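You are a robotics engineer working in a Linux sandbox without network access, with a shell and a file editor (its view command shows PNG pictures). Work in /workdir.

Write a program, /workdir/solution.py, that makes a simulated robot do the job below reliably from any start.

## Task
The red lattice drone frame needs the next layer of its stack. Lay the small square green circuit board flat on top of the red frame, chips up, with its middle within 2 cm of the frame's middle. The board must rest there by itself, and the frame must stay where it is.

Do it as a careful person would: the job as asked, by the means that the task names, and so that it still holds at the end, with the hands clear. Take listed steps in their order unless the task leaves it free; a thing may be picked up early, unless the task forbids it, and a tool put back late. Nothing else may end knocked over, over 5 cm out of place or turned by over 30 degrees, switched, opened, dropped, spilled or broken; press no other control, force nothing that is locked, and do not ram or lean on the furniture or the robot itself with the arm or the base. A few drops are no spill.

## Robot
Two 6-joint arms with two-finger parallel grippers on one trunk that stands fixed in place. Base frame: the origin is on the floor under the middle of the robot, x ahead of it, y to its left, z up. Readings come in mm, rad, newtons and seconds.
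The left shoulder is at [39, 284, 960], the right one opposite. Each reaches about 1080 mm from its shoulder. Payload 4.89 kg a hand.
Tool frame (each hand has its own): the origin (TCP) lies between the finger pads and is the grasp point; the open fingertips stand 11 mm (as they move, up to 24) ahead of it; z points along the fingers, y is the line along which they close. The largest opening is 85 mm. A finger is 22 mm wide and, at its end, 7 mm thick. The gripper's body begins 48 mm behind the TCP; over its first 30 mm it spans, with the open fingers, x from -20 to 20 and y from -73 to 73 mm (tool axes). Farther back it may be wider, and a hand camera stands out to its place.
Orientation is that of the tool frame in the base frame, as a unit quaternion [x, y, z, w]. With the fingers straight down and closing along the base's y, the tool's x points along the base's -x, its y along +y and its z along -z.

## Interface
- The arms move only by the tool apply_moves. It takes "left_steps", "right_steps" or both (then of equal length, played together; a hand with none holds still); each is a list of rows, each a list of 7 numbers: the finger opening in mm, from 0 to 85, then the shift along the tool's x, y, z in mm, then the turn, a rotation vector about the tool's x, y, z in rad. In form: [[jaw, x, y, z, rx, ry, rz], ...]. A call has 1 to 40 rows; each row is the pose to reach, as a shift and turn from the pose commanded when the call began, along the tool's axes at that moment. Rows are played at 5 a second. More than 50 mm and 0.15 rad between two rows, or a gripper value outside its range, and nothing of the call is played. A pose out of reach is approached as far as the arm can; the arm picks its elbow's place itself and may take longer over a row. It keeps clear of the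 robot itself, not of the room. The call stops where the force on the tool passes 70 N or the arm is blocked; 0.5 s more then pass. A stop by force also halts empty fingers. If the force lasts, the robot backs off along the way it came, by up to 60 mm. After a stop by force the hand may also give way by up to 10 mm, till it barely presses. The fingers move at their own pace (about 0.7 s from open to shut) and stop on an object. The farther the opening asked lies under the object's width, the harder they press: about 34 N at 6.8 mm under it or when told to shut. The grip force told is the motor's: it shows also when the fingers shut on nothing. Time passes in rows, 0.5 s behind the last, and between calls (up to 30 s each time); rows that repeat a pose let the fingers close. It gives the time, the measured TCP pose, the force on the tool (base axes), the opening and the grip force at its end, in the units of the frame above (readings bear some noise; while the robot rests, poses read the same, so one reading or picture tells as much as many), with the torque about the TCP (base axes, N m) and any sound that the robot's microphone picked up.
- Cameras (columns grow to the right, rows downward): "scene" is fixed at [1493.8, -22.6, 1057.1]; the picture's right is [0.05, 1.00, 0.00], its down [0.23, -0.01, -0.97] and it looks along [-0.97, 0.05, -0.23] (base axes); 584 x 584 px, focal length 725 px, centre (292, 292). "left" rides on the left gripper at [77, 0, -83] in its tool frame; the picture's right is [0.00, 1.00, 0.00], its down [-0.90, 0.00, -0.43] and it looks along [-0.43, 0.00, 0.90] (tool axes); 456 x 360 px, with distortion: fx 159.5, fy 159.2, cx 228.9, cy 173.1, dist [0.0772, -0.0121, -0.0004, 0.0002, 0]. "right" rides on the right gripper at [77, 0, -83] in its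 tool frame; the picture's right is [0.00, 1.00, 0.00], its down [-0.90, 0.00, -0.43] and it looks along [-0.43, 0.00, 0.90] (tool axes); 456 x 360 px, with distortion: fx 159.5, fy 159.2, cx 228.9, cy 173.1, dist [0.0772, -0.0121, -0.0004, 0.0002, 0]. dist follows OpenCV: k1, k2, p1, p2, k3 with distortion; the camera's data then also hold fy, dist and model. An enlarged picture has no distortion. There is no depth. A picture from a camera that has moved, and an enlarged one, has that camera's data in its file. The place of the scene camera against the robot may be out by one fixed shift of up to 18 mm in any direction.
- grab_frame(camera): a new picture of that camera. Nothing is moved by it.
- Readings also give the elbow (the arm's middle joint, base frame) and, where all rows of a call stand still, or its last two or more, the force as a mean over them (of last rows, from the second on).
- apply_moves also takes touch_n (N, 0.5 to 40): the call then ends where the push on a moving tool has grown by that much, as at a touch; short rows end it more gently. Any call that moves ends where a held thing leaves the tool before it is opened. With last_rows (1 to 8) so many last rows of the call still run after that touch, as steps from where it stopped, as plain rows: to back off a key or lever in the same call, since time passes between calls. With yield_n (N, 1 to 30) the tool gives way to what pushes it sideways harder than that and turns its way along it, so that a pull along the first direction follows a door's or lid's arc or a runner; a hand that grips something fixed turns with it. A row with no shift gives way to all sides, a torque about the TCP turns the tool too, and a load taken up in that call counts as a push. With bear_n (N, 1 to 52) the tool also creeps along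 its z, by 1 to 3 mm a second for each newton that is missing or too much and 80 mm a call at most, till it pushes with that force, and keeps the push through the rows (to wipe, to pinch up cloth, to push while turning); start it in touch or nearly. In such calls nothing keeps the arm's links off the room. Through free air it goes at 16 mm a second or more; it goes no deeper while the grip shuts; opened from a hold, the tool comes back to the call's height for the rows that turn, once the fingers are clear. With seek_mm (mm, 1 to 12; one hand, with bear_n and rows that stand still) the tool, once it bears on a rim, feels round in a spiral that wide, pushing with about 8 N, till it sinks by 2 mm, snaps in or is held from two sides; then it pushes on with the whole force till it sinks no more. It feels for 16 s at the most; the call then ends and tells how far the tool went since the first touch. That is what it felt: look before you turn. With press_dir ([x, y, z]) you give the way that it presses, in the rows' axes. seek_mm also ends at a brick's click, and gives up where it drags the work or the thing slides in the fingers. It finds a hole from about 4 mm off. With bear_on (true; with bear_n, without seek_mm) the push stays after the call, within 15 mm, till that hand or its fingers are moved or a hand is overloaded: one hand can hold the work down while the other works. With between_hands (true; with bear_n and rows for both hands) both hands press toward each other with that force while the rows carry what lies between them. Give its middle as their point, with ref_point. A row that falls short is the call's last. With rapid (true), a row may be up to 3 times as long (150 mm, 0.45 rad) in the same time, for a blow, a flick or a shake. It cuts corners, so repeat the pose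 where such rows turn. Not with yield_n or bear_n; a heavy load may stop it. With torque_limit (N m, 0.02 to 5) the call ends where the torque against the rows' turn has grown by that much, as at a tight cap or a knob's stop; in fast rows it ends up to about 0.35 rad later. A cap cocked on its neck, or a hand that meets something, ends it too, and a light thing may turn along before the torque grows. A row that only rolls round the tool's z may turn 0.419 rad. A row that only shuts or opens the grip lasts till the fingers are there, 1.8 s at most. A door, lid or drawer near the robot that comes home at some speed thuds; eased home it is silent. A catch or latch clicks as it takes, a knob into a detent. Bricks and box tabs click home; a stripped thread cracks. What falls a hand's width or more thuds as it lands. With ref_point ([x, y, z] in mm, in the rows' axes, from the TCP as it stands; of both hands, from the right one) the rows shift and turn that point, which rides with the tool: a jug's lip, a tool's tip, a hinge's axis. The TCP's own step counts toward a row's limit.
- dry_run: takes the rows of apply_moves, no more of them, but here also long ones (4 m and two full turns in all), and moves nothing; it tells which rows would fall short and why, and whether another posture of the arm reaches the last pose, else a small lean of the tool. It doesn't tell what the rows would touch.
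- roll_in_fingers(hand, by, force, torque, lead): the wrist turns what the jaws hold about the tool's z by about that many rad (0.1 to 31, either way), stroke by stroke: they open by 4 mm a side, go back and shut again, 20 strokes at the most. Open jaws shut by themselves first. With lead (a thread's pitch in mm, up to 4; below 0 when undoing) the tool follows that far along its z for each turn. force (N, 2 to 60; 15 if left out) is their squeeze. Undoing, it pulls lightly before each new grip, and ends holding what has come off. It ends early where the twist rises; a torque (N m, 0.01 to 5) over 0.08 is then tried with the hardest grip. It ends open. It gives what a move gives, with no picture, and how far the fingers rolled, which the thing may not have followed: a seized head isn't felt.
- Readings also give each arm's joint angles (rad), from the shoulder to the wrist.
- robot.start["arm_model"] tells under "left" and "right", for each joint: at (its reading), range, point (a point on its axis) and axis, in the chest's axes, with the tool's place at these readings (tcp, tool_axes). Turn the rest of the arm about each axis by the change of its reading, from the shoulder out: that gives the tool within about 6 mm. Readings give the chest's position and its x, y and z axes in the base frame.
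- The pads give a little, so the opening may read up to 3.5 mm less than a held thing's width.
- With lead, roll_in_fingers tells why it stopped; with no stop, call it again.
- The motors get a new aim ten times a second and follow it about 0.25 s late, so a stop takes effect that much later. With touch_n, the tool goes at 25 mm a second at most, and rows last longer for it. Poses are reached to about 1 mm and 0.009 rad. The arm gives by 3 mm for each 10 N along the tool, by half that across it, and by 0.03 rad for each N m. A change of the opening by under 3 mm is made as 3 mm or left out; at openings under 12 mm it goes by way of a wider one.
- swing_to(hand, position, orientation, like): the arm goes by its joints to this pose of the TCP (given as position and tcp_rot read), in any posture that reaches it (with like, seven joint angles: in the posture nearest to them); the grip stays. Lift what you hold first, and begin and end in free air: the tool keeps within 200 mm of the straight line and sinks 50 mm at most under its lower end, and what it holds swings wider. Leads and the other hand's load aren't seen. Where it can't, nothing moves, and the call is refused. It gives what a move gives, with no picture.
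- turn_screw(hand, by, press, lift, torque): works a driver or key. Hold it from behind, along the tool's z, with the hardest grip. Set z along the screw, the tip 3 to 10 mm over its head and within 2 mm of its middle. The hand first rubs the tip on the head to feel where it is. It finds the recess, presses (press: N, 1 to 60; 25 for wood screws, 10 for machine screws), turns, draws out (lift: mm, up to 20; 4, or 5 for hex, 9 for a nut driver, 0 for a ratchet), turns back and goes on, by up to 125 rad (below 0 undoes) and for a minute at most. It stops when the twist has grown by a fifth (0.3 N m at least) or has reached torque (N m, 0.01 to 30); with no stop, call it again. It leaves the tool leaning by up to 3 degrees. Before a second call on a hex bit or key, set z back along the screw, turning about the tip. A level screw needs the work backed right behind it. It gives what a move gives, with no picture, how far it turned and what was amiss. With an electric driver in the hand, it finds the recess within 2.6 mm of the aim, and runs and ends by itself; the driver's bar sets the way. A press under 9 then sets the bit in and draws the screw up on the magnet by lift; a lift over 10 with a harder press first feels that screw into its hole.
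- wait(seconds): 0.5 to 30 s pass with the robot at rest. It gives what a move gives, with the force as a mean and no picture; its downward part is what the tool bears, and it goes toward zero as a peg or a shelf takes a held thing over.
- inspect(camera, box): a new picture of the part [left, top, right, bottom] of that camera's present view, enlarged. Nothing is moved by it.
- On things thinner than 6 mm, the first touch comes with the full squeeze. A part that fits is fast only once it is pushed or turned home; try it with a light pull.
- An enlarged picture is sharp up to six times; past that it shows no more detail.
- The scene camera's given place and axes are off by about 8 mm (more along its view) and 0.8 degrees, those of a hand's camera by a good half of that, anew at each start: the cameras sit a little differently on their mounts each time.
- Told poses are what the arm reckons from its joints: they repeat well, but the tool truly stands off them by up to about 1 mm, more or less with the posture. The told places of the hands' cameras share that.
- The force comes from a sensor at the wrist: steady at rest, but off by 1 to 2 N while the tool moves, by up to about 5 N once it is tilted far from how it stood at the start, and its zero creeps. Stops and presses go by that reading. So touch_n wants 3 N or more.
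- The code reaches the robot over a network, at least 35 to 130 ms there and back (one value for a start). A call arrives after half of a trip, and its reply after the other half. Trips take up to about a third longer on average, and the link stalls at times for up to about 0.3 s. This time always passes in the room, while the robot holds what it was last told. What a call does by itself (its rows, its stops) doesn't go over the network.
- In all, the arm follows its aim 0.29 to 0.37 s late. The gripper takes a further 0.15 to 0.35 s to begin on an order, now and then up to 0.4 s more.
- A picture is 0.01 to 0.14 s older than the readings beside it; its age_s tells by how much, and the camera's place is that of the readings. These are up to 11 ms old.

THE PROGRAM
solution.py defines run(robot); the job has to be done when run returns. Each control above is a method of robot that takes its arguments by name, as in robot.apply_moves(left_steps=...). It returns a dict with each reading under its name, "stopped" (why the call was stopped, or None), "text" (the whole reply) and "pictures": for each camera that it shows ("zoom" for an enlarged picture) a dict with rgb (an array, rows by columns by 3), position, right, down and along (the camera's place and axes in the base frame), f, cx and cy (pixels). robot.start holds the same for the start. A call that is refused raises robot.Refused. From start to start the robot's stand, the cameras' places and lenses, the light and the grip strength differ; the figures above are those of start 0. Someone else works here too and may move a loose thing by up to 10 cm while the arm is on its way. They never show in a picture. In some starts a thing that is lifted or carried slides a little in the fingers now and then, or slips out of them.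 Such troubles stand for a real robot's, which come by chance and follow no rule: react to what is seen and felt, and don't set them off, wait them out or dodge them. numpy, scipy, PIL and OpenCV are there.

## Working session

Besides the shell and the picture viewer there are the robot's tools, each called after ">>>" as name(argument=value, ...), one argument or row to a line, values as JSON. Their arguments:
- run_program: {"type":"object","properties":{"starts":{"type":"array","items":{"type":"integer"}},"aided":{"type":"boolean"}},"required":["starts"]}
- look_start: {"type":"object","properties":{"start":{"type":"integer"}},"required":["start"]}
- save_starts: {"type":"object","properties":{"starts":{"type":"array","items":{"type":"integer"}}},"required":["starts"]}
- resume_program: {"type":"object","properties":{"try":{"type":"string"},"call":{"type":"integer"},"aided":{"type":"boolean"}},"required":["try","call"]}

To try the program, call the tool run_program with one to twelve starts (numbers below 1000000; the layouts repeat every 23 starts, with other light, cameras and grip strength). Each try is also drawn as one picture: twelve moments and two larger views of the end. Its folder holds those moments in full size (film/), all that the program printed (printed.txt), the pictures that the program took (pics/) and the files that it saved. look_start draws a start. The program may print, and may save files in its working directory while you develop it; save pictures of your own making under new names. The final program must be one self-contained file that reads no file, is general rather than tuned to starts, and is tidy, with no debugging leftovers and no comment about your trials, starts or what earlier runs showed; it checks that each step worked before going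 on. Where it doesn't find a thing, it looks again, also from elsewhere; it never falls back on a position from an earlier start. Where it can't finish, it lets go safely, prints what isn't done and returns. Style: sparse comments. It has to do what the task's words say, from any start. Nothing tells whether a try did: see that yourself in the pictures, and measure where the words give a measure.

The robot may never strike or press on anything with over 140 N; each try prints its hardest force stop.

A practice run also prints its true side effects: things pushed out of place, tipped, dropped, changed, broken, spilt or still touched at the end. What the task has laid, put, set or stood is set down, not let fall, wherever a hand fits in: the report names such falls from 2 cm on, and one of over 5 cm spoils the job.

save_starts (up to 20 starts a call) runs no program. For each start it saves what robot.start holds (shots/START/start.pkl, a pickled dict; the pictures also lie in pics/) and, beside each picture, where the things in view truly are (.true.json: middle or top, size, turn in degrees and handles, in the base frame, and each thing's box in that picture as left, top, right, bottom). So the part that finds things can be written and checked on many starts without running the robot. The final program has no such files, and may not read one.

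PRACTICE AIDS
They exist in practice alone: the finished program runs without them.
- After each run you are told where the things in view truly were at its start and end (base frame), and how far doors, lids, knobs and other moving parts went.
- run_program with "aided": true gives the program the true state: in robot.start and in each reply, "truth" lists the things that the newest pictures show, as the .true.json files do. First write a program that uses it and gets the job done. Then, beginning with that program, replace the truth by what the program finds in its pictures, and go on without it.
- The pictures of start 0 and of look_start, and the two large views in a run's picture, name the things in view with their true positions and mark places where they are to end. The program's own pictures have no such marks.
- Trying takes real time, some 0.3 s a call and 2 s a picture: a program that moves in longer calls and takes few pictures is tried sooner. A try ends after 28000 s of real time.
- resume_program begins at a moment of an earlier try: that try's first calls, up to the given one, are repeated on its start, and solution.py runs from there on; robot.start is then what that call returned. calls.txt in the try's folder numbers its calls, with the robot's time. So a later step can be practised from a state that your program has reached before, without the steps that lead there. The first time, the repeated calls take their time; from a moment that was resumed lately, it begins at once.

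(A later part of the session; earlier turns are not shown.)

>>> run_program(
  starts=[100,101,102,103,104,105,106,107,108,109,110,111],
)

```text
start 100: the program ran to its end; ended at 55 s after 42 calls; force stops 0; side effects: none; picture: runs/021_start100/film.png
truly, at the start (base frame, mm): speed controller board middle [820.0, -150.0, 753.0], turned 0.0 degrees; red printed frame middle [875.0, 171.0, 769.0], turned 0.0 degrees; hex driver middle [570.0, 281.0, 759.0], turned 88.0 degrees; hex driver middle [535.0, 271.0, 759.0], turned 92.0 degrees; grey case zip middle [782.0, 285.0, 771.0], slid to -0.0 (shut 0.0, open 143.0); failed print middle [771.0, 170.0, 757.0], turned 0.0 degrees; nut driver middle [500.0, 252.0, 759.0], turned 86.0 degrees; black case zip middle [627.0, 71.0, 770.0], slid to 0.0 (shut 0.0, open 98.0); record button middle [735.0, 74.0, 771.0], slid to -0.0 (shut 0.0, open 2.0); action camera middle [732.0, 84.0, 762.0], turned -20.0 degrees; black case lid middle [653.0, -141.0, 761.0], turned to 180.0 degrees (shut 0.0, open 180.0); rear right ducted propeller middle [846.0, 331.0, 780.0], turned to 0.0 degrees (shut 0.0, open 360.0); nut tray middle [525.0, 420.0, 758.0], turned 0.0 degrees; lens hood middle [704.0, 4.0, 765.0], turned -6.0 degrees; black case middle [675.0, -5.0, 766.0], turned -6.0 degrees; grey case middle [853.0, 378.0, 767.0], turned 1.0 degrees
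truly, at the end (base frame, mm): speed controller board middle [869.0, 173.0, 791.0], turned -46.0 degrees; red printed frame middle [875.0, 171.0, 769.0], turned 0.0 degrees; hex driver middle [570.0, 281.0, 759.0], turned 88.0 degrees; hex driver middle [535.0, 271.0, 759.0], turned 92.0 degrees; nut driver middle [500.0, 252.0, 759.0], turned 86.0 degrees; grey case zip middle [782.0, 285.0, 771.0], slid to -0.0 (shut 0.0, open 143.0); rear left ducted propeller middle [847.0, 410.0, 780.0], turned to 0.0 degrees (shut 0.0, open 360.0); rear right ducted propeller middle [846.0, 331.0, 780.0], turned to 0.0 degrees (shut 0.0, open 360.0); grey case middle [853.0, 378.0, 767.0], turned 1.0 degrees; black case lid middle [653.0, -141.0, 761.0], turned to 180.0 degrees (shut 0.0, open 180.0); ducted mini drone middle [869.0, 370.0, 783.0], turned -1.0 degrees; front left ducted propeller middle [901.0, 409.0, 780.0], turned to 0.0 degrees (shut 0.0, open 360.0)
truly, parts that move: grey case zip slides from 0 (shut) to 143 (open) mm: -0 at the start, -0 to -0 on the way, -0 at the end; black case zip slides from 0 (shut) to 98 (open) mm: 0 at the start, 0 to 0 on the way, 0 at the end; record button slides from 0 (shut) to 2 (open) mm: -0 at the start, -0 to -0 on the way, -0 at the end; black case lid turns from 0 (shut) to 180 (open) degrees: 180 at the start, 180 to 180 on the way, 180 at the end; rear right ducted propeller turns from 0 (shut) to 360 (open) degrees: 0 at the start, 0 to 0 on the way, 0 at the end; front right ducted propeller turns from 0 (shut) to 360 (open) degrees: 0 at the start, 0 to 0 on the way, 0 at the end; rear right motor turns from 0 (shut) to 360 (open) degrees: 0 at the start, 0 to 0 on the way, 0 at the end; rear left motor turns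 from 0 (shut) to 360 (open) degrees: -0 at the start, -0 to -0 on the way, -0 at the end
Done: the board lies on top of the frame.

start 101: the program ran to its end; ended at 111 s after 70 calls; force stops 0; side effects: none; picture: runs/021_start101/film.png
truly, at the start (base frame, mm): speed controller board middle [820.0, -200.0, 753.0], turned 0.0 degrees; red printed frame middle [875.0, 121.0, 769.0], turned 0.0 degrees; black case lid middle [653.0, -191.0, 761.0], turned to 180.0 degrees (shut 0.0, open 180.0); hex driver middle [535.0, 221.0, 759.0], turned 92.0 degrees; nut driver middle [500.0, 202.0, 759.0], turned 86.0 degrees; hex driver middle [570.0, 231.0, 759.0], turned 88.0 degrees; black case zip middle [627.0, 21.0, 770.0], slid to 0.0 (shut 0.0, open 98.0); rolled wrist strap middle [702.0, -99.0, 762.0], turned -6.0 degrees; black case middle [675.0, -55.0, 766.0], turned -6.0 degrees; nut tray middle [525.0, 370.0, 758.0], turned 0.0 degrees; lens hood middle [704.0, -46.0, 765.0], turned -6.0 degrees; record button middle [735.0, 24.0, 771.0], slid to -0.0 (shut 0.0, open 2.0); action camera middle [732.0, 34.0, 762.0], turned -20.0 degrees; failed print middle [771.0, 120.0, 757.0], turned 0.0 degrees; grey case zip middle [782.0, 235.0, 771.0], slid to -0.0 (shut 0.0, open 143.0); kitchen scale tare button middle [508.0, 453.0, 769.0], slid to -0.0 (shut 0.0, open 2.0)
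truly, at the end (base frame, mm): speed controller board middle [871.0, 121.0, 791.0], turned -45.0 degrees; red printed frame middle [874.0, 121.0, 769.0], turned 0.0 degrees; hex driver middle [570.0, 231.0, 759.0], turned 88.0 degrees; hex driver middle [535.0, 221.0, 759.0], turned 92.0 degrees; nut driver middle [500.0, 202.0, 759.0], turned 86.0 degrees; black case lid middle [653.0, -191.0, 761.0], turned to 180.0 degrees (shut 0.0, open 180.0); rear left ducted propeller middle [847.0, 360.0, 780.0], turned to 0.0 degrees (shut 0.0, open 360.0); grey case zip middle [782.0, 235.0, 771.0], slid to -0.0 (shut 0.0, open 143.0)
truly, parts that move: black case lid turns from 0 (shut) to 180 (open) degrees: 180 at the start, 180 to 180 on the way, 180 at the end; black case zip slides from 0 (shut) to 98 (open) mm: 0 at the start, 0 to 0 on the way, 0 at the end; record button slides from 0 (shut) to 2 (open) mm: -0 at the start, -0 to -0 on the way, -0 at the end; grey case zip slides from 0 (shut) to 143 (open) mm: -0 at the start, -0 to -0 on the way, -0 at the end; kitchen scale tare button slides from 0 (shut) to 2 (open) mm: -0 at the start, -0 to -0 on the way, -0 at the end; rear right ducted propeller turns from 0 (shut) to 360 (open) degrees: 0 at the start, 0 to 0 on the way, 0 at the end; front right ducted propeller turns from 0 (shut) to 360 (open) degrees: 0 at the start, 0 to 0 on the way, 0 at the end; mini drone power button slides from 0 (shut) to 2 (open) mm: -0 at the start, -0 to -0 on the way, -0 at the end
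Setback: the board left the fingers
Done: the board lies on top of the frame.

start 102: the program ran to its end; ended at 59 s after 41 calls; force stops 0; side effects: none; picture: runs/021_start102/film.png
truly, at the start (base frame, mm): speed controller board middle [820.0, -100.0, 753.0], turned 0.0 degrees; red printed frame middle [875.0, 221.0, 769.0], turned 0.0 degrees; hex driver middle [570.0, 331.0, 759.0], turned 88.0 degrees; hex driver middle [535.0, 321.0, 759.0], turned 92.0 degrees; nut tray middle [525.0, 470.0, 758.0], turned 0.0 degrees; nut driver middle [500.0, 302.0, 759.0], turned 86.0 degrees; black case lid middle [653.0, -91.0, 761.0], turned to 180.0 degrees (shut 0.0, open 180.0); grey case zip middle [782.0, 335.0, 771.0], slid to -0.0 (shut 0.0, open 143.0); kitchen scale tare button middle [508.0, 553.0, 769.0], slid to -0.0 (shut 0.0, open 2.0); rear right ducted propeller middle [846.0, 381.0, 780.0], turned to 0.0 degrees (shut 0.0, open 360.0); failed print middle [771.0, 220.0, 757.0], turned 0.0 degrees; kitchen scale middle [570.0, 595.0, 759.0], turned -90.0 degrees; black case zip middle [627.0, 121.0, 770.0], slid to 0.0 (shut 0.0, open 98.0); rear left ducted propeller middle [847.0, 460.0, 780.0], turned to 0.0 degrees (shut 0.0, open 360.0); grey case middle [853.0, 428.0, 767.0], turned 1.0 degrees; ducted mini drone middle [869.0, 420.0, 783.0], turned -1.0 degrees
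truly, at the end (base frame, mm): speed controller board middle [869.0, 223.0, 791.0], turned 45.0 degrees; red printed frame middle [875.0, 221.0, 769.0], turned 0.0 degrees; nut tray middle [525.0, 470.0, 758.0], turned 0.0 degrees; kitchen scale middle [570.0, 595.0, 759.0], turned -90.0 degrees; hex driver middle [570.0, 331.0, 759.0], turned 88.0 degrees; hex driver middle [535.0, 321.0, 759.0], turned 92.0 degrees; nut driver middle [500.0, 302.0, 759.0], turned 86.0 degrees; flight battery middle [595.0, 730.0, 765.0], turned 90.0 degrees; flight battery middle [525.0, 750.0, 765.0], turned 90.0 degrees; grey case zip middle [782.0, 335.0, 771.0], slid to -0.0 (shut 0.0, open 143.0); rear left ducted propeller middle [847.0, 460.0, 780.0], turned to 0.0 degrees (shut 0.0, open 360.0); flight battery middle [665.0, 770.0, 765.0], turned 90.0 degrees; rear right ducted propeller middle [846.0, 381.0, 780.0], turned to 0.0 degrees (shut 0.0, open 360.0); grey case middle [853.0, 428.0, 767.0], turned 1.0 degrees; ducted mini drone middle [869.0, 420.0, 783.0], turned -1.0 degrees; grey case lid middle [851.0, 607.0, 760.0], turned to 180.0 degrees (shut 0.0, open 180.0)
truly, parts that move: black case lid turns from 0 (shut) to 180 (open) degrees: 180 at the start, 180 to 180 on the way, 180 at the end; grey case zip slides from 0 (shut) to 143 (open) mm: -0 at the start, -0 to -0 on the way, -0 at the end; kitchen scale tare button slides from 0 (shut) to 2 (open) mm: -0 at the start, -0 to -0 on the way, -0 at the end; rear right ducted propeller turns from 0 (shut) to 360 (open) degrees: 0 at the start, 0 to 0 on the way, 0 at the end; black case zip slides from 0 (shut) to 98 (open) mm: 0 at the start, 0 to 0 on the way, 0 at the end; rear left ducted propeller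 turns from 0 (shut) to 360 (open) degrees: 0 at the start, 0 to 0 on the way, 0 at the end; rear left motor turns from 0 (shut) to 360 (open) degrees: -0 at the start, -0 to -0 on the way, -0 at the end; front right ducted propeller turns from 0 (shut) to 360 (open) degrees: 0 at the start, 0 to 0 on the way, 0 at the end
Done: the board lies on top of the frame.

start 103: the program ran to its end; ended at 53 s after 37 calls; force stops 0; side effects: none; picture: runs/021_start103/film.png
truly, at the start (base frame, mm): speed controller board middle [820.0, -150.0, 753.0], turned 0.0 degrees; red printed frame middle [875.0, 171.0, 769.0], turned 0.0 degrees; grey case zip middle [782.0, 285.0, 771.0], slid to -0.0 (shut 0.0, open 143.0); failed print middle [771.0, 170.0, 757.0], turned 0.0 degrees; hex driver middle [570.0, 281.0, 759.0], turned 88.0 degrees; rear right ducted propeller middle [846.0, 331.0, 780.0], turned to 0.0 degrees (shut 0.0, open 360.0); record button middle [735.0, 74.0, 771.0], slid to -0.0 (shut 0.0, open 2.0); action camera middle [732.0, 84.0, 762.0], turned -20.0 degrees; hex driver middle [535.0, 271.0, 759.0], turned 92.0 degrees; black case zip middle [627.0, 71.0, 770.0], slid to 0.0 (shut 0.0, open 98.0); front right ducted propeller middle [901.0, 331.0, 780.0], turned to 0.0 degrees (shut 0.0, open 360.0); ducted mini drone middle [869.0, 370.0, 783.0], turned -1.0 degrees; black case lid middle [653.0, -141.0, 761.0], turned to 180.0 degrees (shut 0.0, open 180.0); grey case middle [853.0, 378.0, 767.0], turned 1.0 degrees; rear left ducted propeller middle [847.0, 410.0, 780.0], turned to 0.0 degrees (shut 0.0, open 360.0); nut driver middle [500.0, 252.0, 759.0], turned 86.0 degrees
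truly, at the end (base frame, mm): speed controller board middle [869.0, 172.0, 791.0], turned -45.0 degrees; red printed frame middle [875.0, 171.0, 769.0], turned 0.0 degrees; nut tray middle [525.0, 420.0, 758.0], turned 0.0 degrees; kitchen scale middle [570.0, 545.0, 759.0], turned -90.0 degrees; flight battery middle [595.0, 680.0, 765.0], turned 90.0 degrees; flight battery middle [525.0, 700.0, 765.0], turned 90.0 degrees; hex driver middle [570.0, 281.0, 759.0], turned 88.0 degrees; hex driver middle [535.0, 271.0, 759.0], turned 92.0 degrees; nut driver middle [500.0, 252.0, 759.0], turned 86.0 degrees; flight battery middle [665.0, 720.0, 765.0], turned 90.0 degrees; grey case zip middle [782.0, 285.0, 771.0], slid to -0.0 (shut 0.0, open 143.0); rear left ducted propeller middle [847.0, 410.0, 780.0], turned to 0.0 degrees (shut 0.0, open 360.0); red battery plug middle [525.0, 810.0, 754.0], turned 0.0 degrees; grey case lid middle [851.0, 557.0, 760.0], turned to 180.0 degrees (shut 0.0, open 180.0); rear right ducted propeller middle [846.0, 331.0, 780.0], turned to 0.0 degrees (shut 0.0, open 360.0); grey case middle [853.0, 378.0, 767.0], turned 1.0 degrees
truly, parts that move: grey case zip slides from 0 (shut) to 143 (open) mm: -0 at the start, -0 to -0 on the way, -0 at the end; rear right ducted propeller turns from 0 (shut) to 360 (open) degrees: 0 at the start, 0 to 0 on the way, 0 at the end; record button slides from 0 (shut) to 2 (open) mm: -0 at the start, -0 to -0 on the way, -0 at the end; black case zip slides from 0 (shut) to 98 (open) mm: 0 at the start, 0 to 0 on the way, 0 at the end; front right ducted propeller turns from 0 (shut) to 360 (open) degrees: 0 at the start, 0 to 0 on the way, 0 at the end; black case lid turns from 0 (shut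) to 180 (open) degrees: 180 at the start, 180 to 180 on the way, 180 at the end; rear left ducted propeller turns from 0 (shut) to 360 (open) degrees: 0 at the start, 0 to 0 on the way, 0 at the end; rear left motor turns from 0 (shut) to 360 (open) degrees: -0 at the start, -0 to -0 on the way, -0 at the end
Done: the board lies on top of the frame.

start 104: the program ran to its end; ended at 71 s after 49 calls; force stops 0; side effects: none; picture: runs/021_start104/film.png
truly, at the start (base frame, mm): speed controller board middle [820.0, -200.0, 753.0], turned 0.0 degrees; red printed frame middle [875.0, 121.0, 769.0], turned 0.0 degrees; grey case zip middle [782.0, 235.0, 771.0], slid to -0.0 (shut 0.0, open 143.0); rear left ducted propeller middle [847.0, 360.0, 780.0], turned to 0.0 degrees (shut 0.0, open 360.0); rear right ducted propeller middle [846.0, 281.0, 780.0], turned to 0.0 degrees (shut 0.0, open 360.0); ducted mini drone middle [869.0, 320.0, 783.0], turned -1.0 degrees; grey case middle [853.0, 328.0, 767.0], turned 1.0 degrees; mini drone power button middle [905.0, 320.0, 794.0], slid to -0.0 (shut 0.0, open 2.0); front left ducted propeller middle [901.0, 359.0, 780.0], turned to 0.0 degrees (shut 0.0, open 360.0); front right ducted propeller middle [901.0, 281.0, 780.0], turned to 0.0 degrees (shut 0.0, open 360.0); black case lid middle [653.0, -191.0, 761.0], turned to 180.0 degrees (shut 0.0, open 180.0); nut tray middle [525.0, 370.0, 758.0], turned 0.0 degrees; hex driver middle [570.0, 231.0, 759.0], turned 88.0 degrees; grey case lid middle [851.0, 507.0, 760.0], turned to 180.0 degrees (shut 0.0, open 180.0); failed print middle [771.0, 120.0, 757.0], turned 0.0 degrees; kitchen scale middle [570.0, 495.0, 759.0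], turned -90.0 degrees
truly, at the end (base frame, mm): speed controller board middle [869.0, 123.0, 791.0], turned -44.0 degrees; red printed frame middle [875.0, 121.0, 769.0], turned 0.0 degrees; kitchen scale middle [570.0, 495.0, 759.0], turned -90.0 degrees; nut tray middle [525.0, 370.0, 758.0], turned 0.0 degrees; hex driver middle [570.0, 231.0, 759.0], turned 88.0 degrees; hex driver middle [535.0, 221.0, 759.0], turned 92.0 degrees; nut driver middle [500.0, 202.0, 759.0], turned 86.0 degrees; black case lid middle [653.0, -191.0, 761.0], turned to 180.0 degrees (shut 0.0, open 180.0); rear left ducted propeller middle [847.0, 360.0, 780.0], turned to 0.0 degrees (shut 0.0, open 360.0); grey case zip middle [782.0, 235.0, 771.0], slid to -0.0 (shut 0.0, open 143.0); grey case middle [853.0, 328.0, 767.0], turned 1.0 degrees; rear right ducted propeller middle [846.0, 281.0, 780.0], turned to 0.0 degrees (shut 0.0, open 360.0); ducted mini drone middle [869.0, 320.0, 783.0], turned -1.0 degrees
truly, parts that move: grey case zip slides from 0 (shut) to 143 (open) mm: -0 at the start, -0 to -0 on the way, -0 at the end; rear left ducted propeller turns from 0 (shut) to 360 (open) degrees: 0 at the start, 0 to 0 on the way, 0 at the end; rear right ducted propeller turns from 0 (shut) to 360 (open) degrees: 0 at the start, 0 to 0 on the way, 0 at the end; mini drone power button slides from 0 (shut) to 2 (open) mm: -0 at the start, -0 to -0 on the way, -0 at the end; front left ducted propeller turns from 0 (shut) to 360 (open) degrees: 0 at the start, 0 to 0 on the way, 0 at the end; front right ducted propeller turns from 0 (shut) to 360 (open) degrees: 0 at the start, 0 to 0 on the way, 0 at the end; black case lid turns from 0 (shut) to 180 (open) degrees: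 180 at the start, 180 to 180 on the way, 180 at the end; grey case lid turns from 0 (shut) to 180 (open) degrees: 180 at the start, 180 to 180 on the way, 180 at the end
Done: the board lies on top of the frame.

start 105: the program ran to its end; ended at 96 s after 63 calls; force stops 0; side effects: none; picture: runs/021_start105/film.png
truly, at the start (base frame, mm): speed controller board middle [820.0, -100.0, 753.0], turned 0.0 degrees; red printed frame middle [875.0, 221.0, 769.0], turned 0.0 degrees; hex driver middle [535.0, 321.0, 759.0], turned 92.0 degrees; hex driver middle [570.0, 331.0, 759.0], turned 88.0 degrees; nut driver middle [500.0, 302.0, 759.0], turned 86.0 degrees; black case lid middle [653.0, -91.0, 761.0], turned to 180.0 degrees (shut 0.0, open 180.0); black case zip middle [627.0, 121.0, 770.0], slid to 0.0 (shut 0.0, open 98.0); record button middle [735.0, 124.0, 771.0], slid to -0.0 (shut 0.0, open 2.0); action camera middle [732.0, 134.0, 762.0], turned -20.0 degrees; rolled wrist strap middle [702.0, 1.0, 762.0], turned -6.0 degrees; black case middle [675.0, 45.0, 766.0], turned -6.0 degrees; failed print middle [771.0, 220.0, 757.0], turned 0.0 degrees; lens hood middle [704.0, 54.0, 765.0], turned -6.0 degrees; grey case zip middle [782.0, 335.0, 771.0], slid to -0.0 (shut 0.0, open 143.0); nut tray middle [525.0, 470.0, 758.0], turned 0.0 degrees; rear right ducted propeller middle [846.0, 381.0, 780.0], turned to 0.0 degrees (shut 0.0, open 360.0)
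truly, at the end (base frame, mm): speed controller board middle [870.0, 223.0, 791.0], turned 45.0 degrees; red printed frame middle [874.0, 221.0, 769.0], turned 0.0 degrees; hex driver middle [570.0, 331.0, 759.0], turned 88.0 degrees; hex driver middle [535.0, 321.0, 759.0], turned 92.0 degrees; nut driver middle [500.0, 302.0, 759.0], turned 86.0 degrees; grey case zip middle [782.0, 335.0, 771.0], slid to -0.0 (shut 0.0, open 143.0); rear left ducted propeller middle [847.0, 460.0, 780.0], turned to 0.0 degrees (shut 0.0, open 360.0); rear right ducted propeller middle [846.0, 381.0, 780.0], turned to 0.0 degrees (shut 0.0, open 360.0); grey case middle [853.0, 428.0, 767.0], turned 1.0 degrees; ducted mini drone middle [869.0, 420.0, 783.0], turned -1.0 degrees; failed print middle [771.0, 220.0, 757.0], turned 0.0 degrees; black case zip middle [627.0, 121.0, 770.0], slid to 0.0 (shut 0.0, open 98.0); front left ducted propeller middle [901.0, 459.0, 780.0], turned to 0.0 degrees (shut 0.0, open 360.0); mini drone power button middle [905.0, 420.0, 794.0], slid to -0.0 (shut 0.0, open 2.0); front right ducted propeller middle [901.0, 381.0, 780.0], turned to 0.0 degrees (shut 0.0, open 360.0)
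truly, parts that move: black case lid turns from 0 (shut) to 180 (open) degrees: 180 at the start, 180 to 180 on the way, 180 at the end; black case zip slides from 0 (shut) to 98 (open) mm: 0 at the start, 0 to 0 on the way, 0 at the end; record button slides from 0 (shut) to 2 (open) mm: -0 at the start, -0 to -0 on the way, -0 at the end; grey case zip slides from 0 (shut) to 143 (open) mm: -0 at the start, -0 to -0 on the way, -0 at the end; rear right ducted propeller turns from 0 (shut) to 360 (open) degrees: 0 at the start, 0 to 0 on the way, 0 at the end; kitchen scale tare button slides from 0 (shut) to 2 (open) mm: -0 at the start, -0 to -0 on the way, -0 at the end; rear left motor turns from 0 (shut) to 360 (open) degrees: -0 at the start, -0 to -0 on the way, -0 at the end; front right ducted propeller turns from 0 (shut) to 360 (open) degrees: 0 at the start, 0 to 0 on the way, 0 at the end
Setback: the board left the fingers
Done: the board lies on top of the frame.

start 106: the program ran to its end; ended at 54 s after 40 calls; force stops 0; side effects: none; picture: runs/021_start106/film.png
truly, at the start (base frame, mm): speed controller board middle [820.0, -150.0, 753.0], turned 0.0 degrees; red printed frame middle [875.0, 171.0, 769.0], turned 0.0 degrees; black case lid middle [653.0, -141.0, 761.0], turned to 180.0 degrees (shut 0.0, open 180.0); nut driver middle [500.0, 252.0, 759.0], turned 86.0 degrees; hex driver middle [535.0, 271.0, 759.0], turned 92.0 degrees; hex driver middle [570.0, 281.0, 759.0], turned 88.0 degrees; rolled wrist strap middle [702.0, -49.0, 762.0], turned -6.0 degrees; black case middle [675.0, -5.0, 766.0], turned -6.0 degrees; nut tray middle [525.0, 420.0, 758.0], turned 0.0 degrees; black case zip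 middle [627.0, 71.0, 770.0], slid to 0.0 (shut 0.0, open 98.0); lens hood middle [704.0, 4.0, 765.0], turned -6.0 degrees; kitchen scale tare button middle [508.0, 503.0, 769.0], slid to -0.0 (shut 0.0, open 2.0); grey case zip middle [782.0, 285.0, 771.0], slid to -0.0 (shut 0.0, open 143.0); olive printed frame middle [824.0, -28.0, 762.0], turned 0.0 degrees; action camera middle [732.0, 84.0, 762.0], turned -20.0 degrees; failed print middle [771.0, 170.0, 757.0], turned 0.0 degrees
truly, at the end (base frame, mm): speed controller board middle [870.0, 172.0, 791.0], turned -45.0 degrees; red printed frame middle [875.0, 171.0, 769.0], turned 0.0 degrees; kitchen scale middle [570.0, 545.0, 759.0], turned -90.0 degrees; nut tray middle [525.0, 420.0, 758.0], turned 0.0 degrees; flight battery middle [595.0, 680.0, 765.0], turned 90.0 degrees; flight battery middle [525.0, 700.0, 765.0], turned 90.0 degrees; hex driver middle [570.0, 281.0, 759.0], turned 88.0 degrees; hex driver middle [535.0, 271.0, 759.0], turned 92.0 degrees; nut driver middle [500.0, 252.0, 759.0], turned 86.0 degrees; flight battery middle [665.0, 720.0, 765.0], turned 90.0 degrees; grey case zip middle [782.0, 285.0, 771.0], slid to -0.0 (shut 0.0, open 143.0); rear left ducted propeller middle [847.0, 410.0, 780.0], turned to 0.0 degrees (shut 0.0, open 360.0); blue battery plug middle [595.0, 793.0, 754.0], turned 0.0 degrees; grey case lid middle [851.0, 557.0, 760.0], turned to 180.0 degrees (shut 0.0, open 180.0)
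truly, parts that move: black case lid turns from 0 (shut) to 180 (open) degrees: 180 at the start, 180 to 180 on the way, 180 at the end; black case zip slides from 0 (shut) to 98 (open) mm: 0 at the start, 0 to 0 on the way, 0 at the end; kitchen scale tare button slides from 0 (shut) to 2 (open) mm: -0 at the start, -0 to -0 on the way, -0 at the end; grey case zip slides from 0 (shut) to 143 (open) mm: -0 at the start, -0 to -0 on the way, -0 at the end; rear right ducted propeller turns from 0 (shut) to 360 (open) degrees: 0 at the start, 0 to 0 on the way, 0 at the end; front right ducted propeller turns from 0 (shut) to 360 (open) degrees: 0 at the start, 0 to 0 on the way, 0 at the end; rear left ducted propeller turns from 0 (shut) to 360 (open) degrees: 0 at the start, 0 to 0 on the way, 0 at the end; front left ducted propeller turns from 0 (shut) to 360 (open) degrees: 0 at the start, 0 to 0 on the way, 0 at the end
Done: the board lies on top of the frame.

start 107: the program ran to its end; ended at 54 s after 37 calls; force stops 0; side effects: none; picture: runs/021_start107/film.png
truly, at the start (base frame, mm): speed controller board middle [820.0, -150.0, 753.0], turned 0.0 degrees; red printed frame middle [875.0, 171.0, 769.0], turned 0.0 degrees; hex driver middle [570.0, 281.0, 759.0], turned 88.0 degrees; hex driver middle [535.0, 271.0, 759.0], turned 92.0 degrees; nut driver middle [500.0, 252.0, 759.0], turned 86.0 degrees; grey case zip middle [782.0, 285.0, 771.0], slid to -0.0 (shut 0.0, open 143.0); failed print middle [771.0, 170.0, 757.0], turned 0.0 degrees; black case zip middle [627.0, 71.0, 770.0], slid to 0.0 (shut 0.0, open 98.0); nut tray middle [525.0, 420.0, 758.0], turned 0.0 degrees; action camera middle [732.0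, 84.0, 762.0], turned -20.0 degrees; rear right ducted propeller middle [846.0, 331.0, 780.0], turned to 0.0 degrees (shut 0.0, open 360.0); black case lid middle [653.0, -141.0, 761.0], turned to 180.0 degrees (shut 0.0, open 180.0); rear left ducted propeller middle [847.0, 410.0, 780.0], turned to 0.0 degrees (shut 0.0, open 360.0); grey case middle [853.0, 378.0, 767.0], turned 1.0 degrees; ducted mini drone middle [869.0, 370.0, 783.0], turned -1.0 degrees; lens hood middle [704.0, 4.0, 765.0], turned -6.0 degrees
truly, at the end (base frame, mm): speed controller board middle [869.0, 173.0, 791.0], turned -45.0 degrees; red printed frame middle [875.0, 171.0, 769.0], turned 0.0 degrees; nut tray middle [525.0, 420.0, 758.0], turned 0.0 degrees; kitchen scale middle [570.0, 545.0, 759.0], turned -90.0 degrees; flight battery middle [595.0, 680.0, 765.0], turned 90.0 degrees; flight battery middle [525.0, 700.0, 765.0], turned 90.0 degrees; hex driver middle [570.0, 281.0, 759.0], turned 88.0 degrees; hex driver middle [535.0, 271.0, 759.0], turned 92.0 degrees; nut driver middle [500.0, 252.0, 759.0], turned 86.0 degrees; grey case zip middle [782.0, 285.0, 771.0], slid to -0.0 (shut 0.0, open 143.0); rear left ducted propeller middle [847.0, 410.0, 780.0], turned to 0.0 degrees (shut 0.0, open 360.0); grey case lid middle [851.0, 557.0, 760.0], turned to 180.0 degrees (shut 0.0, open 180.0); rear right ducted propeller middle [846.0, 331.0, 780.0], turned to 0.0 degrees (shut 0.0, open 360.0); grey case middle [853.0, 378.0, 767.0], turned 1.0 degrees
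truly, parts that move: grey case zip slides from 0 (shut) to 143 (open) mm: -0 at the start, -0 to -0 on the way, -0 at the end; black case zip slides from 0 (shut) to 98 (open) mm: 0 at the start, 0 to 0 on the way, 0 at the end; rear right ducted propeller turns from 0 (shut) to 360 (open) degrees: 0 at the start, 0 to 0 on the way, 0 at the end; black case lid turns from 0 (shut) to 180 (open) degrees: 180 at the start, 180 to 180 on the way, 180 at the end; rear left ducted propeller turns from 0 (shut) to 360 (open) degrees: 0 at the start, 0 to 0 on the way, 0 at the end; kitchen scale tare button slides from 0 (shut) to 2 (open) mm: -0 at the start, -0 to -0 on the way, -0 at the end; front right ducted propeller turns from 0 (shut) to 360 (open) degrees: 0 at the start, 0 to 0 on the way, 0 at the end; front left yellow propeller turns from 0 (shut) to 360 (open) degrees: 0 at the start, 0 to 0 on the way, 0 at the end
Done: the board lies on top of the frame.

start 108: the program ran to its end; ended at 56 s after 39 calls; force stops 0; side effects: none; picture: runs/021_start108/film.png
truly, at the start (base frame, mm): speed controller board middle [820.0, -150.0, 753.0], turned 0.0 degrees; red printed frame middle [875.0, 171.0, 769.0], turned 0.0 degrees; grey case zip middle [782.0, 285.0, 771.0], slid to -0.0 (shut 0.0, open 143.0); black case lid middle [653.0, -141.0, 761.0], turned to 180.0 degrees (shut 0.0, open 180.0); hex driver middle [570.0, 281.0, 759.0], turned 88.0 degrees; rear right ducted propeller middle [846.0, 331.0, 780.0], turned to 0.0 degrees (shut 0.0, open 360.0); hex driver middle [535.0, 271.0, 759.0], turned 92.0 degrees; nut tray middle [525.0, 420.0, 758.0], turned 0.0 degrees; rear left ducted propeller middle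 [847.0, 410.0, 780.0], turned to 0.0 degrees (shut 0.0, open 360.0); rolled wrist strap middle [702.0, -49.0, 762.0], turned -6.0 degrees; grey case middle [853.0, 378.0, 767.0], turned 1.0 degrees; ducted mini drone middle [869.0, 370.0, 783.0], turned -1.0 degrees; failed print middle [771.0, 170.0, 757.0], turned 0.0 degrees; nut driver middle [500.0, 252.0, 759.0], turned 86.0 degrees; mini drone power button middle [905.0, 370.0, 794.0], slid to -0.0 (shut 0.0, open 2.0); front right ducted propeller middle [901.0, 331.0, 780.0], turned to 0.0 degrees (shut 0.0, open 360.0)
truly, at the end (base frame, mm): speed controller board middle [869.0, 174.0, 791.0], turned -44.0 degrees; red printed frame middle [875.0, 171.0, 769.0], turned 0.0 degrees; hex driver middle [570.0, 281.0, 759.0], turned 88.0 degrees; hex driver middle [535.0, 271.0, 759.0], turned 92.0 degrees; nut driver middle [500.0, 252.0, 759.0], turned 86.0 degrees; grey case zip middle [782.0, 285.0, 771.0], slid to -0.0 (shut 0.0, open 143.0); rear left ducted propeller middle [847.0, 410.0, 780.0], turned to 0.0 degrees (shut 0.0, open 360.0); rear right ducted propeller middle [846.0, 331.0, 780.0], turned to 0.0 degrees (shut 0.0, open 360.0); grey case middle [853.0, 378.0, 767.0], turned 1.0 degrees; black case lid middle [653.0, -141.0, 761.0], turned to 180.0 degrees (shut 0.0, open 180.0); ducted mini drone middle [869.0, 370.0, 783.0], turned -1.0 degrees; front left ducted propeller middle [901.0, 409.0, 780.0], turned to 0.0 degrees (shut 0.0, open 360.0); mini drone power button middle [905.0, 370.0, 794.0], slid to -0.0 (shut 0.0, open 2.0)
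truly, parts that move: grey case zip slides from 0 (shut) to 143 (open) mm: -0 at the start, -0 to -0 on the way, -0 at the end; black case lid turns from 0 (shut) to 180 (open) degrees: 180 at the start, 180 to 180 on the way, 180 at the end; rear right ducted propeller turns from 0 (shut) to 360 (open) degrees: 0 at the start, 0 to 0 on the way, 0 at the end; rear left ducted propeller turns from 0 (shut) to 360 (open) degrees: 0 at the start, 0 to 0 on the way, 0 at the end; mini drone power button slides from 0 (shut) to 2 (open) mm: -0 at the start, -0 to -0 on the way, -0 at the end; front right ducted propeller turns from 0 (shut) to 360 (open) degrees: 0 at the start, 0 to 0 on the way, 0 at the end; kitchen scale tare button slides from 0 (shut) to 2 (open) mm: -0 at the start, -0 to -0 on the way, -0 at the end; record button slides from 0 (shut) to 2 (open) mm: -0 at the start, -0 to -0 on the way, -0 at the end
Done: the board lies on top of the frame.

start 109: the program ran to its end; ended at 330 s after 200 calls; force stops 0; side effects: none; picture: runs/021_start109/film.png
truly, at the start (base frame, mm): speed controller board middle [820.0, -150.0, 753.0], turned 0.0 degrees; red printed frame middle [875.0, 171.0, 769.0], turned 0.0 degrees; black case lid middle [653.0, -141.0, 761.0], turned to 180.0 degrees (shut 0.0, open 180.0); hex driver middle [570.0, 281.0, 759.0], turned 88.0 degrees; hex driver middle [535.0, 271.0, 759.0], turned 92.0 degrees; nut driver middle [500.0, 252.0, 759.0], turned 86.0 degrees; nut tray middle [525.0, 420.0, 758.0], turned 0.0 degrees; rolled wrist strap middle [702.0, -49.0, 762.0], turned -6.0 degrees; grey case zip middle [782.0, 285.0, 771.0], slid to -0.0 (shut 0.0, open 143.0); propeller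 nut middle [907.0, -159.0, 787.0], turned 0.0 degrees; clockwise green propeller middle [917.0, -154.0, 780.0], turned 0.0 degrees; rear right motor middle [907.0, -159.0, 772.0], turned to 0.0 degrees (shut 0.0, open 360.0); kitchen scale tare button middle [508.0, 503.0, 769.0], slid to -0.0 (shut 0.0, open 2.0); black case middle [675.0, -5.0, 766.0], turned -6.0 degrees; lens hood middle [704.0, 4.0, 765.0], turned -6.0 degrees; failed print middle [771.0, 170.0, 757.0], turned 0.0 degrees
truly, at the end (base frame, mm): speed controller board middle [871.0, 173.0, 791.0], turned 45.0 degrees; red printed frame middle [875.0, 172.0, 769.0], turned 0.0 degrees; hex driver middle [570.0, 281.0, 759.0], turned 88.0 degrees; hex driver middle [535.0, 271.0, 759.0], turned 92.0 degrees; nut driver middle [500.0, 252.0, 759.0], turned 86.0 degrees; grey case zip middle [782.0, 285.0, 771.0], slid to -0.0 (shut 0.0, open 143.0); rear left ducted propeller middle [847.0, 410.0, 780.0], turned to 0.0 degrees (shut 0.0, open 360.0); rear right ducted propeller middle [846.0, 331.0, 780.0], turned to 0.0 degrees (shut 0.0, open 360.0); grey case middle [853.0, 378.0, 767.0], turned 1.0 degrees; black case lid middle [653.0, -141.0, 761.0], turned to 180.0 degrees (shut 0.0, open 180.0); ducted mini drone middle [869.0, 370.0, 783.0], turned -1.0 degrees; front left ducted propeller middle [901.0, 409.0, 780.0], turned to 0.0 degrees (shut 0.0, open 360.0)
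truly, parts that move: black case lid turns from 0 (shut) to 180 (open) degrees: 180 at the start, 180 to 180 on the way, 180 at the end; grey case zip slides from 0 (shut) to 143 (open) mm: -0 at the start, -0 to -0 on the way, -0 at the end; rear right motor turns from 0 (shut) to 360 (open) degrees: 0 at the start, 0 to 0 on the way, 0 at the end; kitchen scale tare button slides from 0 (shut) to 2 (open) mm: -0 at the start, -0 to -0 on the way, -0 at the end; black case zip slides from 0 (shut) to 98 (open) mm: 0 at the start, 0 to 0 on the way, 0 at the end; rear right ducted propeller turns from 0 (shut) to 360 (open) degrees: 0 at the start, 0 to 0 on the way, 0 at the end; rear left ducted propeller turns from 0 (shut) to 360 (open) degrees: 0 at the start, 0 to 0 on the way, 0 at the end; record button slides from 0 (shut) to 2 (open) mm: -0 at the start, -0 to -0 on the way, -0 at the end
Setback: the board left the fingers
Setback: a finger met something beside the board
Setback: the board left the fingers
Setback: the board left the fingers
Done: the board lies on top of the frame.

start 110: the program ran to its end; ended at 55 s after 40 calls; force stops 0; side effects: none; picture: runs/021_start110/film.png
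truly, at the start (base frame, mm): speed controller board middle [820.0, -150.0, 753.0], turned 0.0 degrees; red printed frame middle [875.0, 171.0, 769.0], turned 0.0 degrees; hex driver middle [570.0, 281.0, 759.0], turned 88.0 degrees; hex driver middle [535.0, 271.0, 759.0], turned 92.0 degrees; black case lid middle [653.0, -141.0, 761.0], turned to 180.0 degrees (shut 0.0, open 180.0); nut driver middle [500.0, 252.0, 759.0], turned 86.0 degrees; black case zip middle [627.0, 71.0, 770.0], slid to 0.0 (shut 0.0, open 98.0); grey case zip middle [782.0, 285.0, 771.0], slid to -0.0 (shut 0.0, open 143.0); failed print middle [771.0, 170.0, 757.0], turned 0.0 degrees; action camera middle [732.0, 84.0, 762.0], turned -20.0 degrees; rolled wrist strap middle [702.0, -49.0, 762.0], turned -6.0 degrees; black case middle [675.0, -5.0, 766.0], turned -6.0 degrees; nut tray middle [525.0, 420.0, 758.0], turned 0.0 degrees; lens hood middle [704.0, 4.0, 765.0], turned -6.0 degrees; rear right ducted propeller middle [846.0, 331.0, 780.0], turned to 0.0 degrees (shut 0.0, open 360.0); olive printed frame middle [824.0, -28.0, 762.0], turned 0.0 degrees
truly, at the end (base frame, mm): speed controller board middle [870.0, 173.0, 791.0], turned -44.0 degrees; red printed frame middle [875.0, 171.0, 769.0], turned 0.0 degrees; kitchen scale tare button middle [508.0, 503.0, 769.0], slid to -0.0 (shut 0.0, open 2.0); nut tray middle [525.0, 420.0, 758.0], turned 0.0 degrees; kitchen scale middle [570.0, 545.0, 759.0], turned -90.0 degrees; hex driver middle [570.0, 281.0, 759.0], turned 88.0 degrees; hex driver middle [535.0, 271.0, 759.0], turned 92.0 degrees; nut driver middle [500.0, 252.0, 759.0], turned 86.0 degrees; grey case zip middle [782.0, 285.0, 771.0], slid to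 -0.0 (shut 0.0, open 143.0); rear left ducted propeller middle [847.0, 410.0, 780.0], turned to 0.0 degrees (shut 0.0, open 360.0); rear right ducted propeller middle [846.0, 331.0, 780.0], turned to 0.0 degrees (shut 0.0, open 360.0); grey case middle [853.0, 378.0, 767.0], turned 1.0 degrees; black case lid middle [653.0, -141.0, 761.0], turned to 180.0 degrees (shut 0.0, open 180.0); ducted mini drone middle [869.0, 370.0, 783.0], turned -1.0 degrees
truly, parts that move: black case lid turns from 0 (shut) to 180 (open) degrees: 180 at the start, 180 to 180 on the way, 180 at the end; black case zip slides from 0 (shut) to 98 (open) mm: 0 at the start, 0 to 0 on the way, 0 at the end; grey case zip slides from 0 (shut) to 143 (open) mm: -0 at the start, -0 to -0 on the way, -0 at the end; rear right ducted propeller turns from 0 (shut) to 360 (open) degrees: 0 at the start, 0 to 0 on the way, 0 at the end; kitchen scale tare button slides from 0 (shut) to 2 (open) mm: -0 at the start, -0 to -0 on the way, -0 at the end; front right ducted propeller turns from 0 (shut) to 360 (open) degrees: 0 at the start, 0 to 0 on the way, 0 at the end; rear left motor turns from 0 (shut) to 360 (open) degrees: -0 at the start, -0 to -0 on the way, -0 at the end; front left yellow propeller turns from 0 (shut) to 360 (open) degrees: 0 at the start, 0 to 0 on the way, 0 at the end
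Done: the board lies on top of the frame.

start 111: the program ran to its end; ended at 46 s after 32 calls; force stops 0; side effects: none; picture: runs/021_start111/film.png
truly, at the start (base frame, mm): speed controller board middle [820.0, -150.0, 753.0], turned 0.0 degrees; red printed frame middle [875.0, 171.0, 769.0], turned 0.0 degrees; nut tray middle [525.0, 420.0, 758.0], turned 0.0 degrees; hex driver middle [570.0, 281.0, 759.0], turned 88.0 degrees; grey case zip middle [782.0, 285.0, 771.0], slid to -0.0 (shut 0.0, open 143.0); hex driver middle [535.0, 271.0, 759.0], turned 92.0 degrees; kitchen scale tare button middle [508.0, 503.0, 769.0], slid to -0.0 (shut 0.0, open 2.0); rear right ducted propeller middle [846.0, 331.0, 780.0], turned to 0.0 degrees (shut 0.0, open 360.0); kitchen scale middle [570.0, 545.0, 759.0], turned -90.0 degrees; rear left ducted propeller middle [847.0, 410.0, 780.0], turned to 0.0 degrees (shut 0.0, open 360.0); nut driver middle [500.0, 252.0, 759.0], turned 86.0 degrees; grey case middle [853.0, 378.0, 767.0], turned 1.0 degrees; ducted mini drone middle [869.0, 370.0, 783.0], turned -1.0 degrees; black case lid middle [653.0, -141.0, 761.0], turned to 180.0 degrees (shut 0.0, open 180.0); failed print middle [771.0, 170.0, 757.0], turned 0.0 degrees; mini drone power button middle [905.0, 370.0, 794.0], slid to -0.0 (shut 0.0, open 2.0)
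truly, at the end (base frame, mm): speed controller board middle [871.0, 156.0, 792.0], turned -47.0 degrees; red printed frame middle [875.0, 171.0, 769.0], turned 0.0 degrees; hex driver middle [570.0, 281.0, 759.0], turned 88.0 degrees; hex driver middle [535.0, 271.0, 759.0], turned 92.0 degrees; nut driver middle [500.0, 252.0, 759.0], turned 86.0 degrees; grey case zip middle [782.0, 285.0, 771.0], slid to -0.0 (shut 0.0, open 143.0); rear left ducted propeller middle [847.0, 410.0, 780.0], turned to 0.0 degrees (shut 0.0, open 360.0); rear right ducted propeller middle [846.0, 331.0, 780.0], turned to 0.0 degrees (shut 0.0, open 360.0)
truly, parts that move: grey case zip slides from 0 (shut) to 143 (open) mm: -0 at the start, -0 to -0 on the way, -0 at the end; kitchen scale tare button slides from 0 (shut) to 2 (open) mm: -0 at the start, -0 to -0 on the way, -0 at the end; rear right ducted propeller turns from 0 (shut) to 360 (open) degrees: 0 at the start, 0 to 0 on the way, 0 at the end; rear left ducted propeller turns from 0 (shut) to 360 (open) degrees: 0 at the start, 0 to 0 on the way, 0 at the end; black case lid turns from 0 (shut) to 180 (open) degrees: 180 at the start, 180 to 180 on the way, 180 at the end; mini drone power button slides from 0 (shut) to 2 (open) mm: -0 at the start, -0 to -0 on the way, -0 at the end; front right ducted propeller turns from 0 (shut) to 360 (open) degrees: 0 at the start, 0 to 0 on the way, 0 at the end; record button slides from 0 (shut) to 2 (open) mm: -0 at the start, -0 to -0 on the way, -0 at the end
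Setback: the board left the fingers
Done: the board lies on top of the frame.
```

View /workdir/runs/021_start111/film.png

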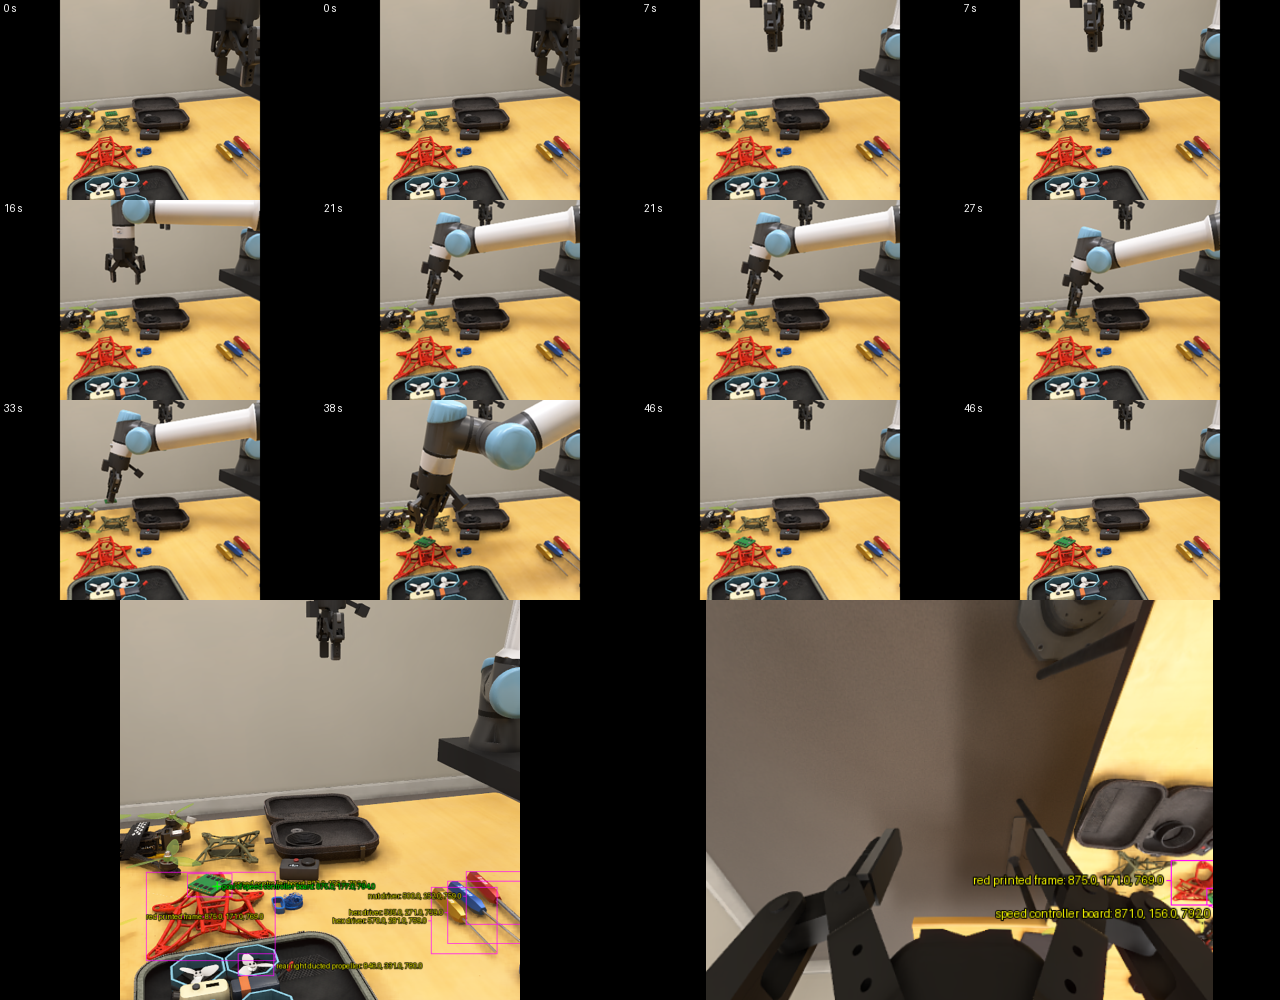

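```bash
cd /workdir && cp solution.py final_v1.py && ls runs/021_start111 runs/021_start111/film runs/021_start111/pics | head -70; cat runs/021_start111/printed.txt
```

```text
runs/021_start111:
calls.txt
film
film.png
pics
printed.txt
solution.py

runs/021_start111/film:
00_0s.png
01_0s.png
02_7s.png
03_7s.png
04_16s.png
05_21s.png
06_21s.png
07_27s.png
08_33s.png
09_38s.png
10_46s.png
11_46s.png

runs/021_start111/pics:
000_left.json
000_left.png
000_right.json
000_right.png
000_scene.json
000_scene.png
001_scene.json
001_scene.png
006_left.json
006_left.png
007_zoom.json
007_zoom.png
008_scene.json
008_scene.png
010_left.json
010_left.png
011_zoom.json
011_zoom.png
012_zoom.json
012_zoom.png
015_zoom.json
015_zoom.png
016_zoom.json
016_zoom.png
020_zoom.json
020_zoom.png
022_zoom.json
022_zoom.png
026_zoom.json
026_zoom.png
028_zoom.json
028_zoom.png
035_left.json
035_left.png
036_zoom.json
036_zoom.png
037_zoom.json
037_zoom.png
Setback: the board left the fingers
Done: the board lies on top of the frame.
```

```bash
cd /workdir && cmp solution.py final_v1.py && echo same && wc -l solution.py && grep -n "open(\|truth\|pickle\|imwrite\|np.save\|log(" solution.py; grep -n "#" solution.py | head -40
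```

```text
same
1006 solution.py
13:# The board, in mm; its origin is the middle of its underside.
21:# The fingers' opening for taking the board, and how high the things on the bench may stand.
25:# The part of the bench plane on which free places are looked for.
29:# Centre lines of the frame's main tubes; its origin is on the bench under its middle.
50:# Middle of the window that the rails, the arch and the crossbar enclose.
```

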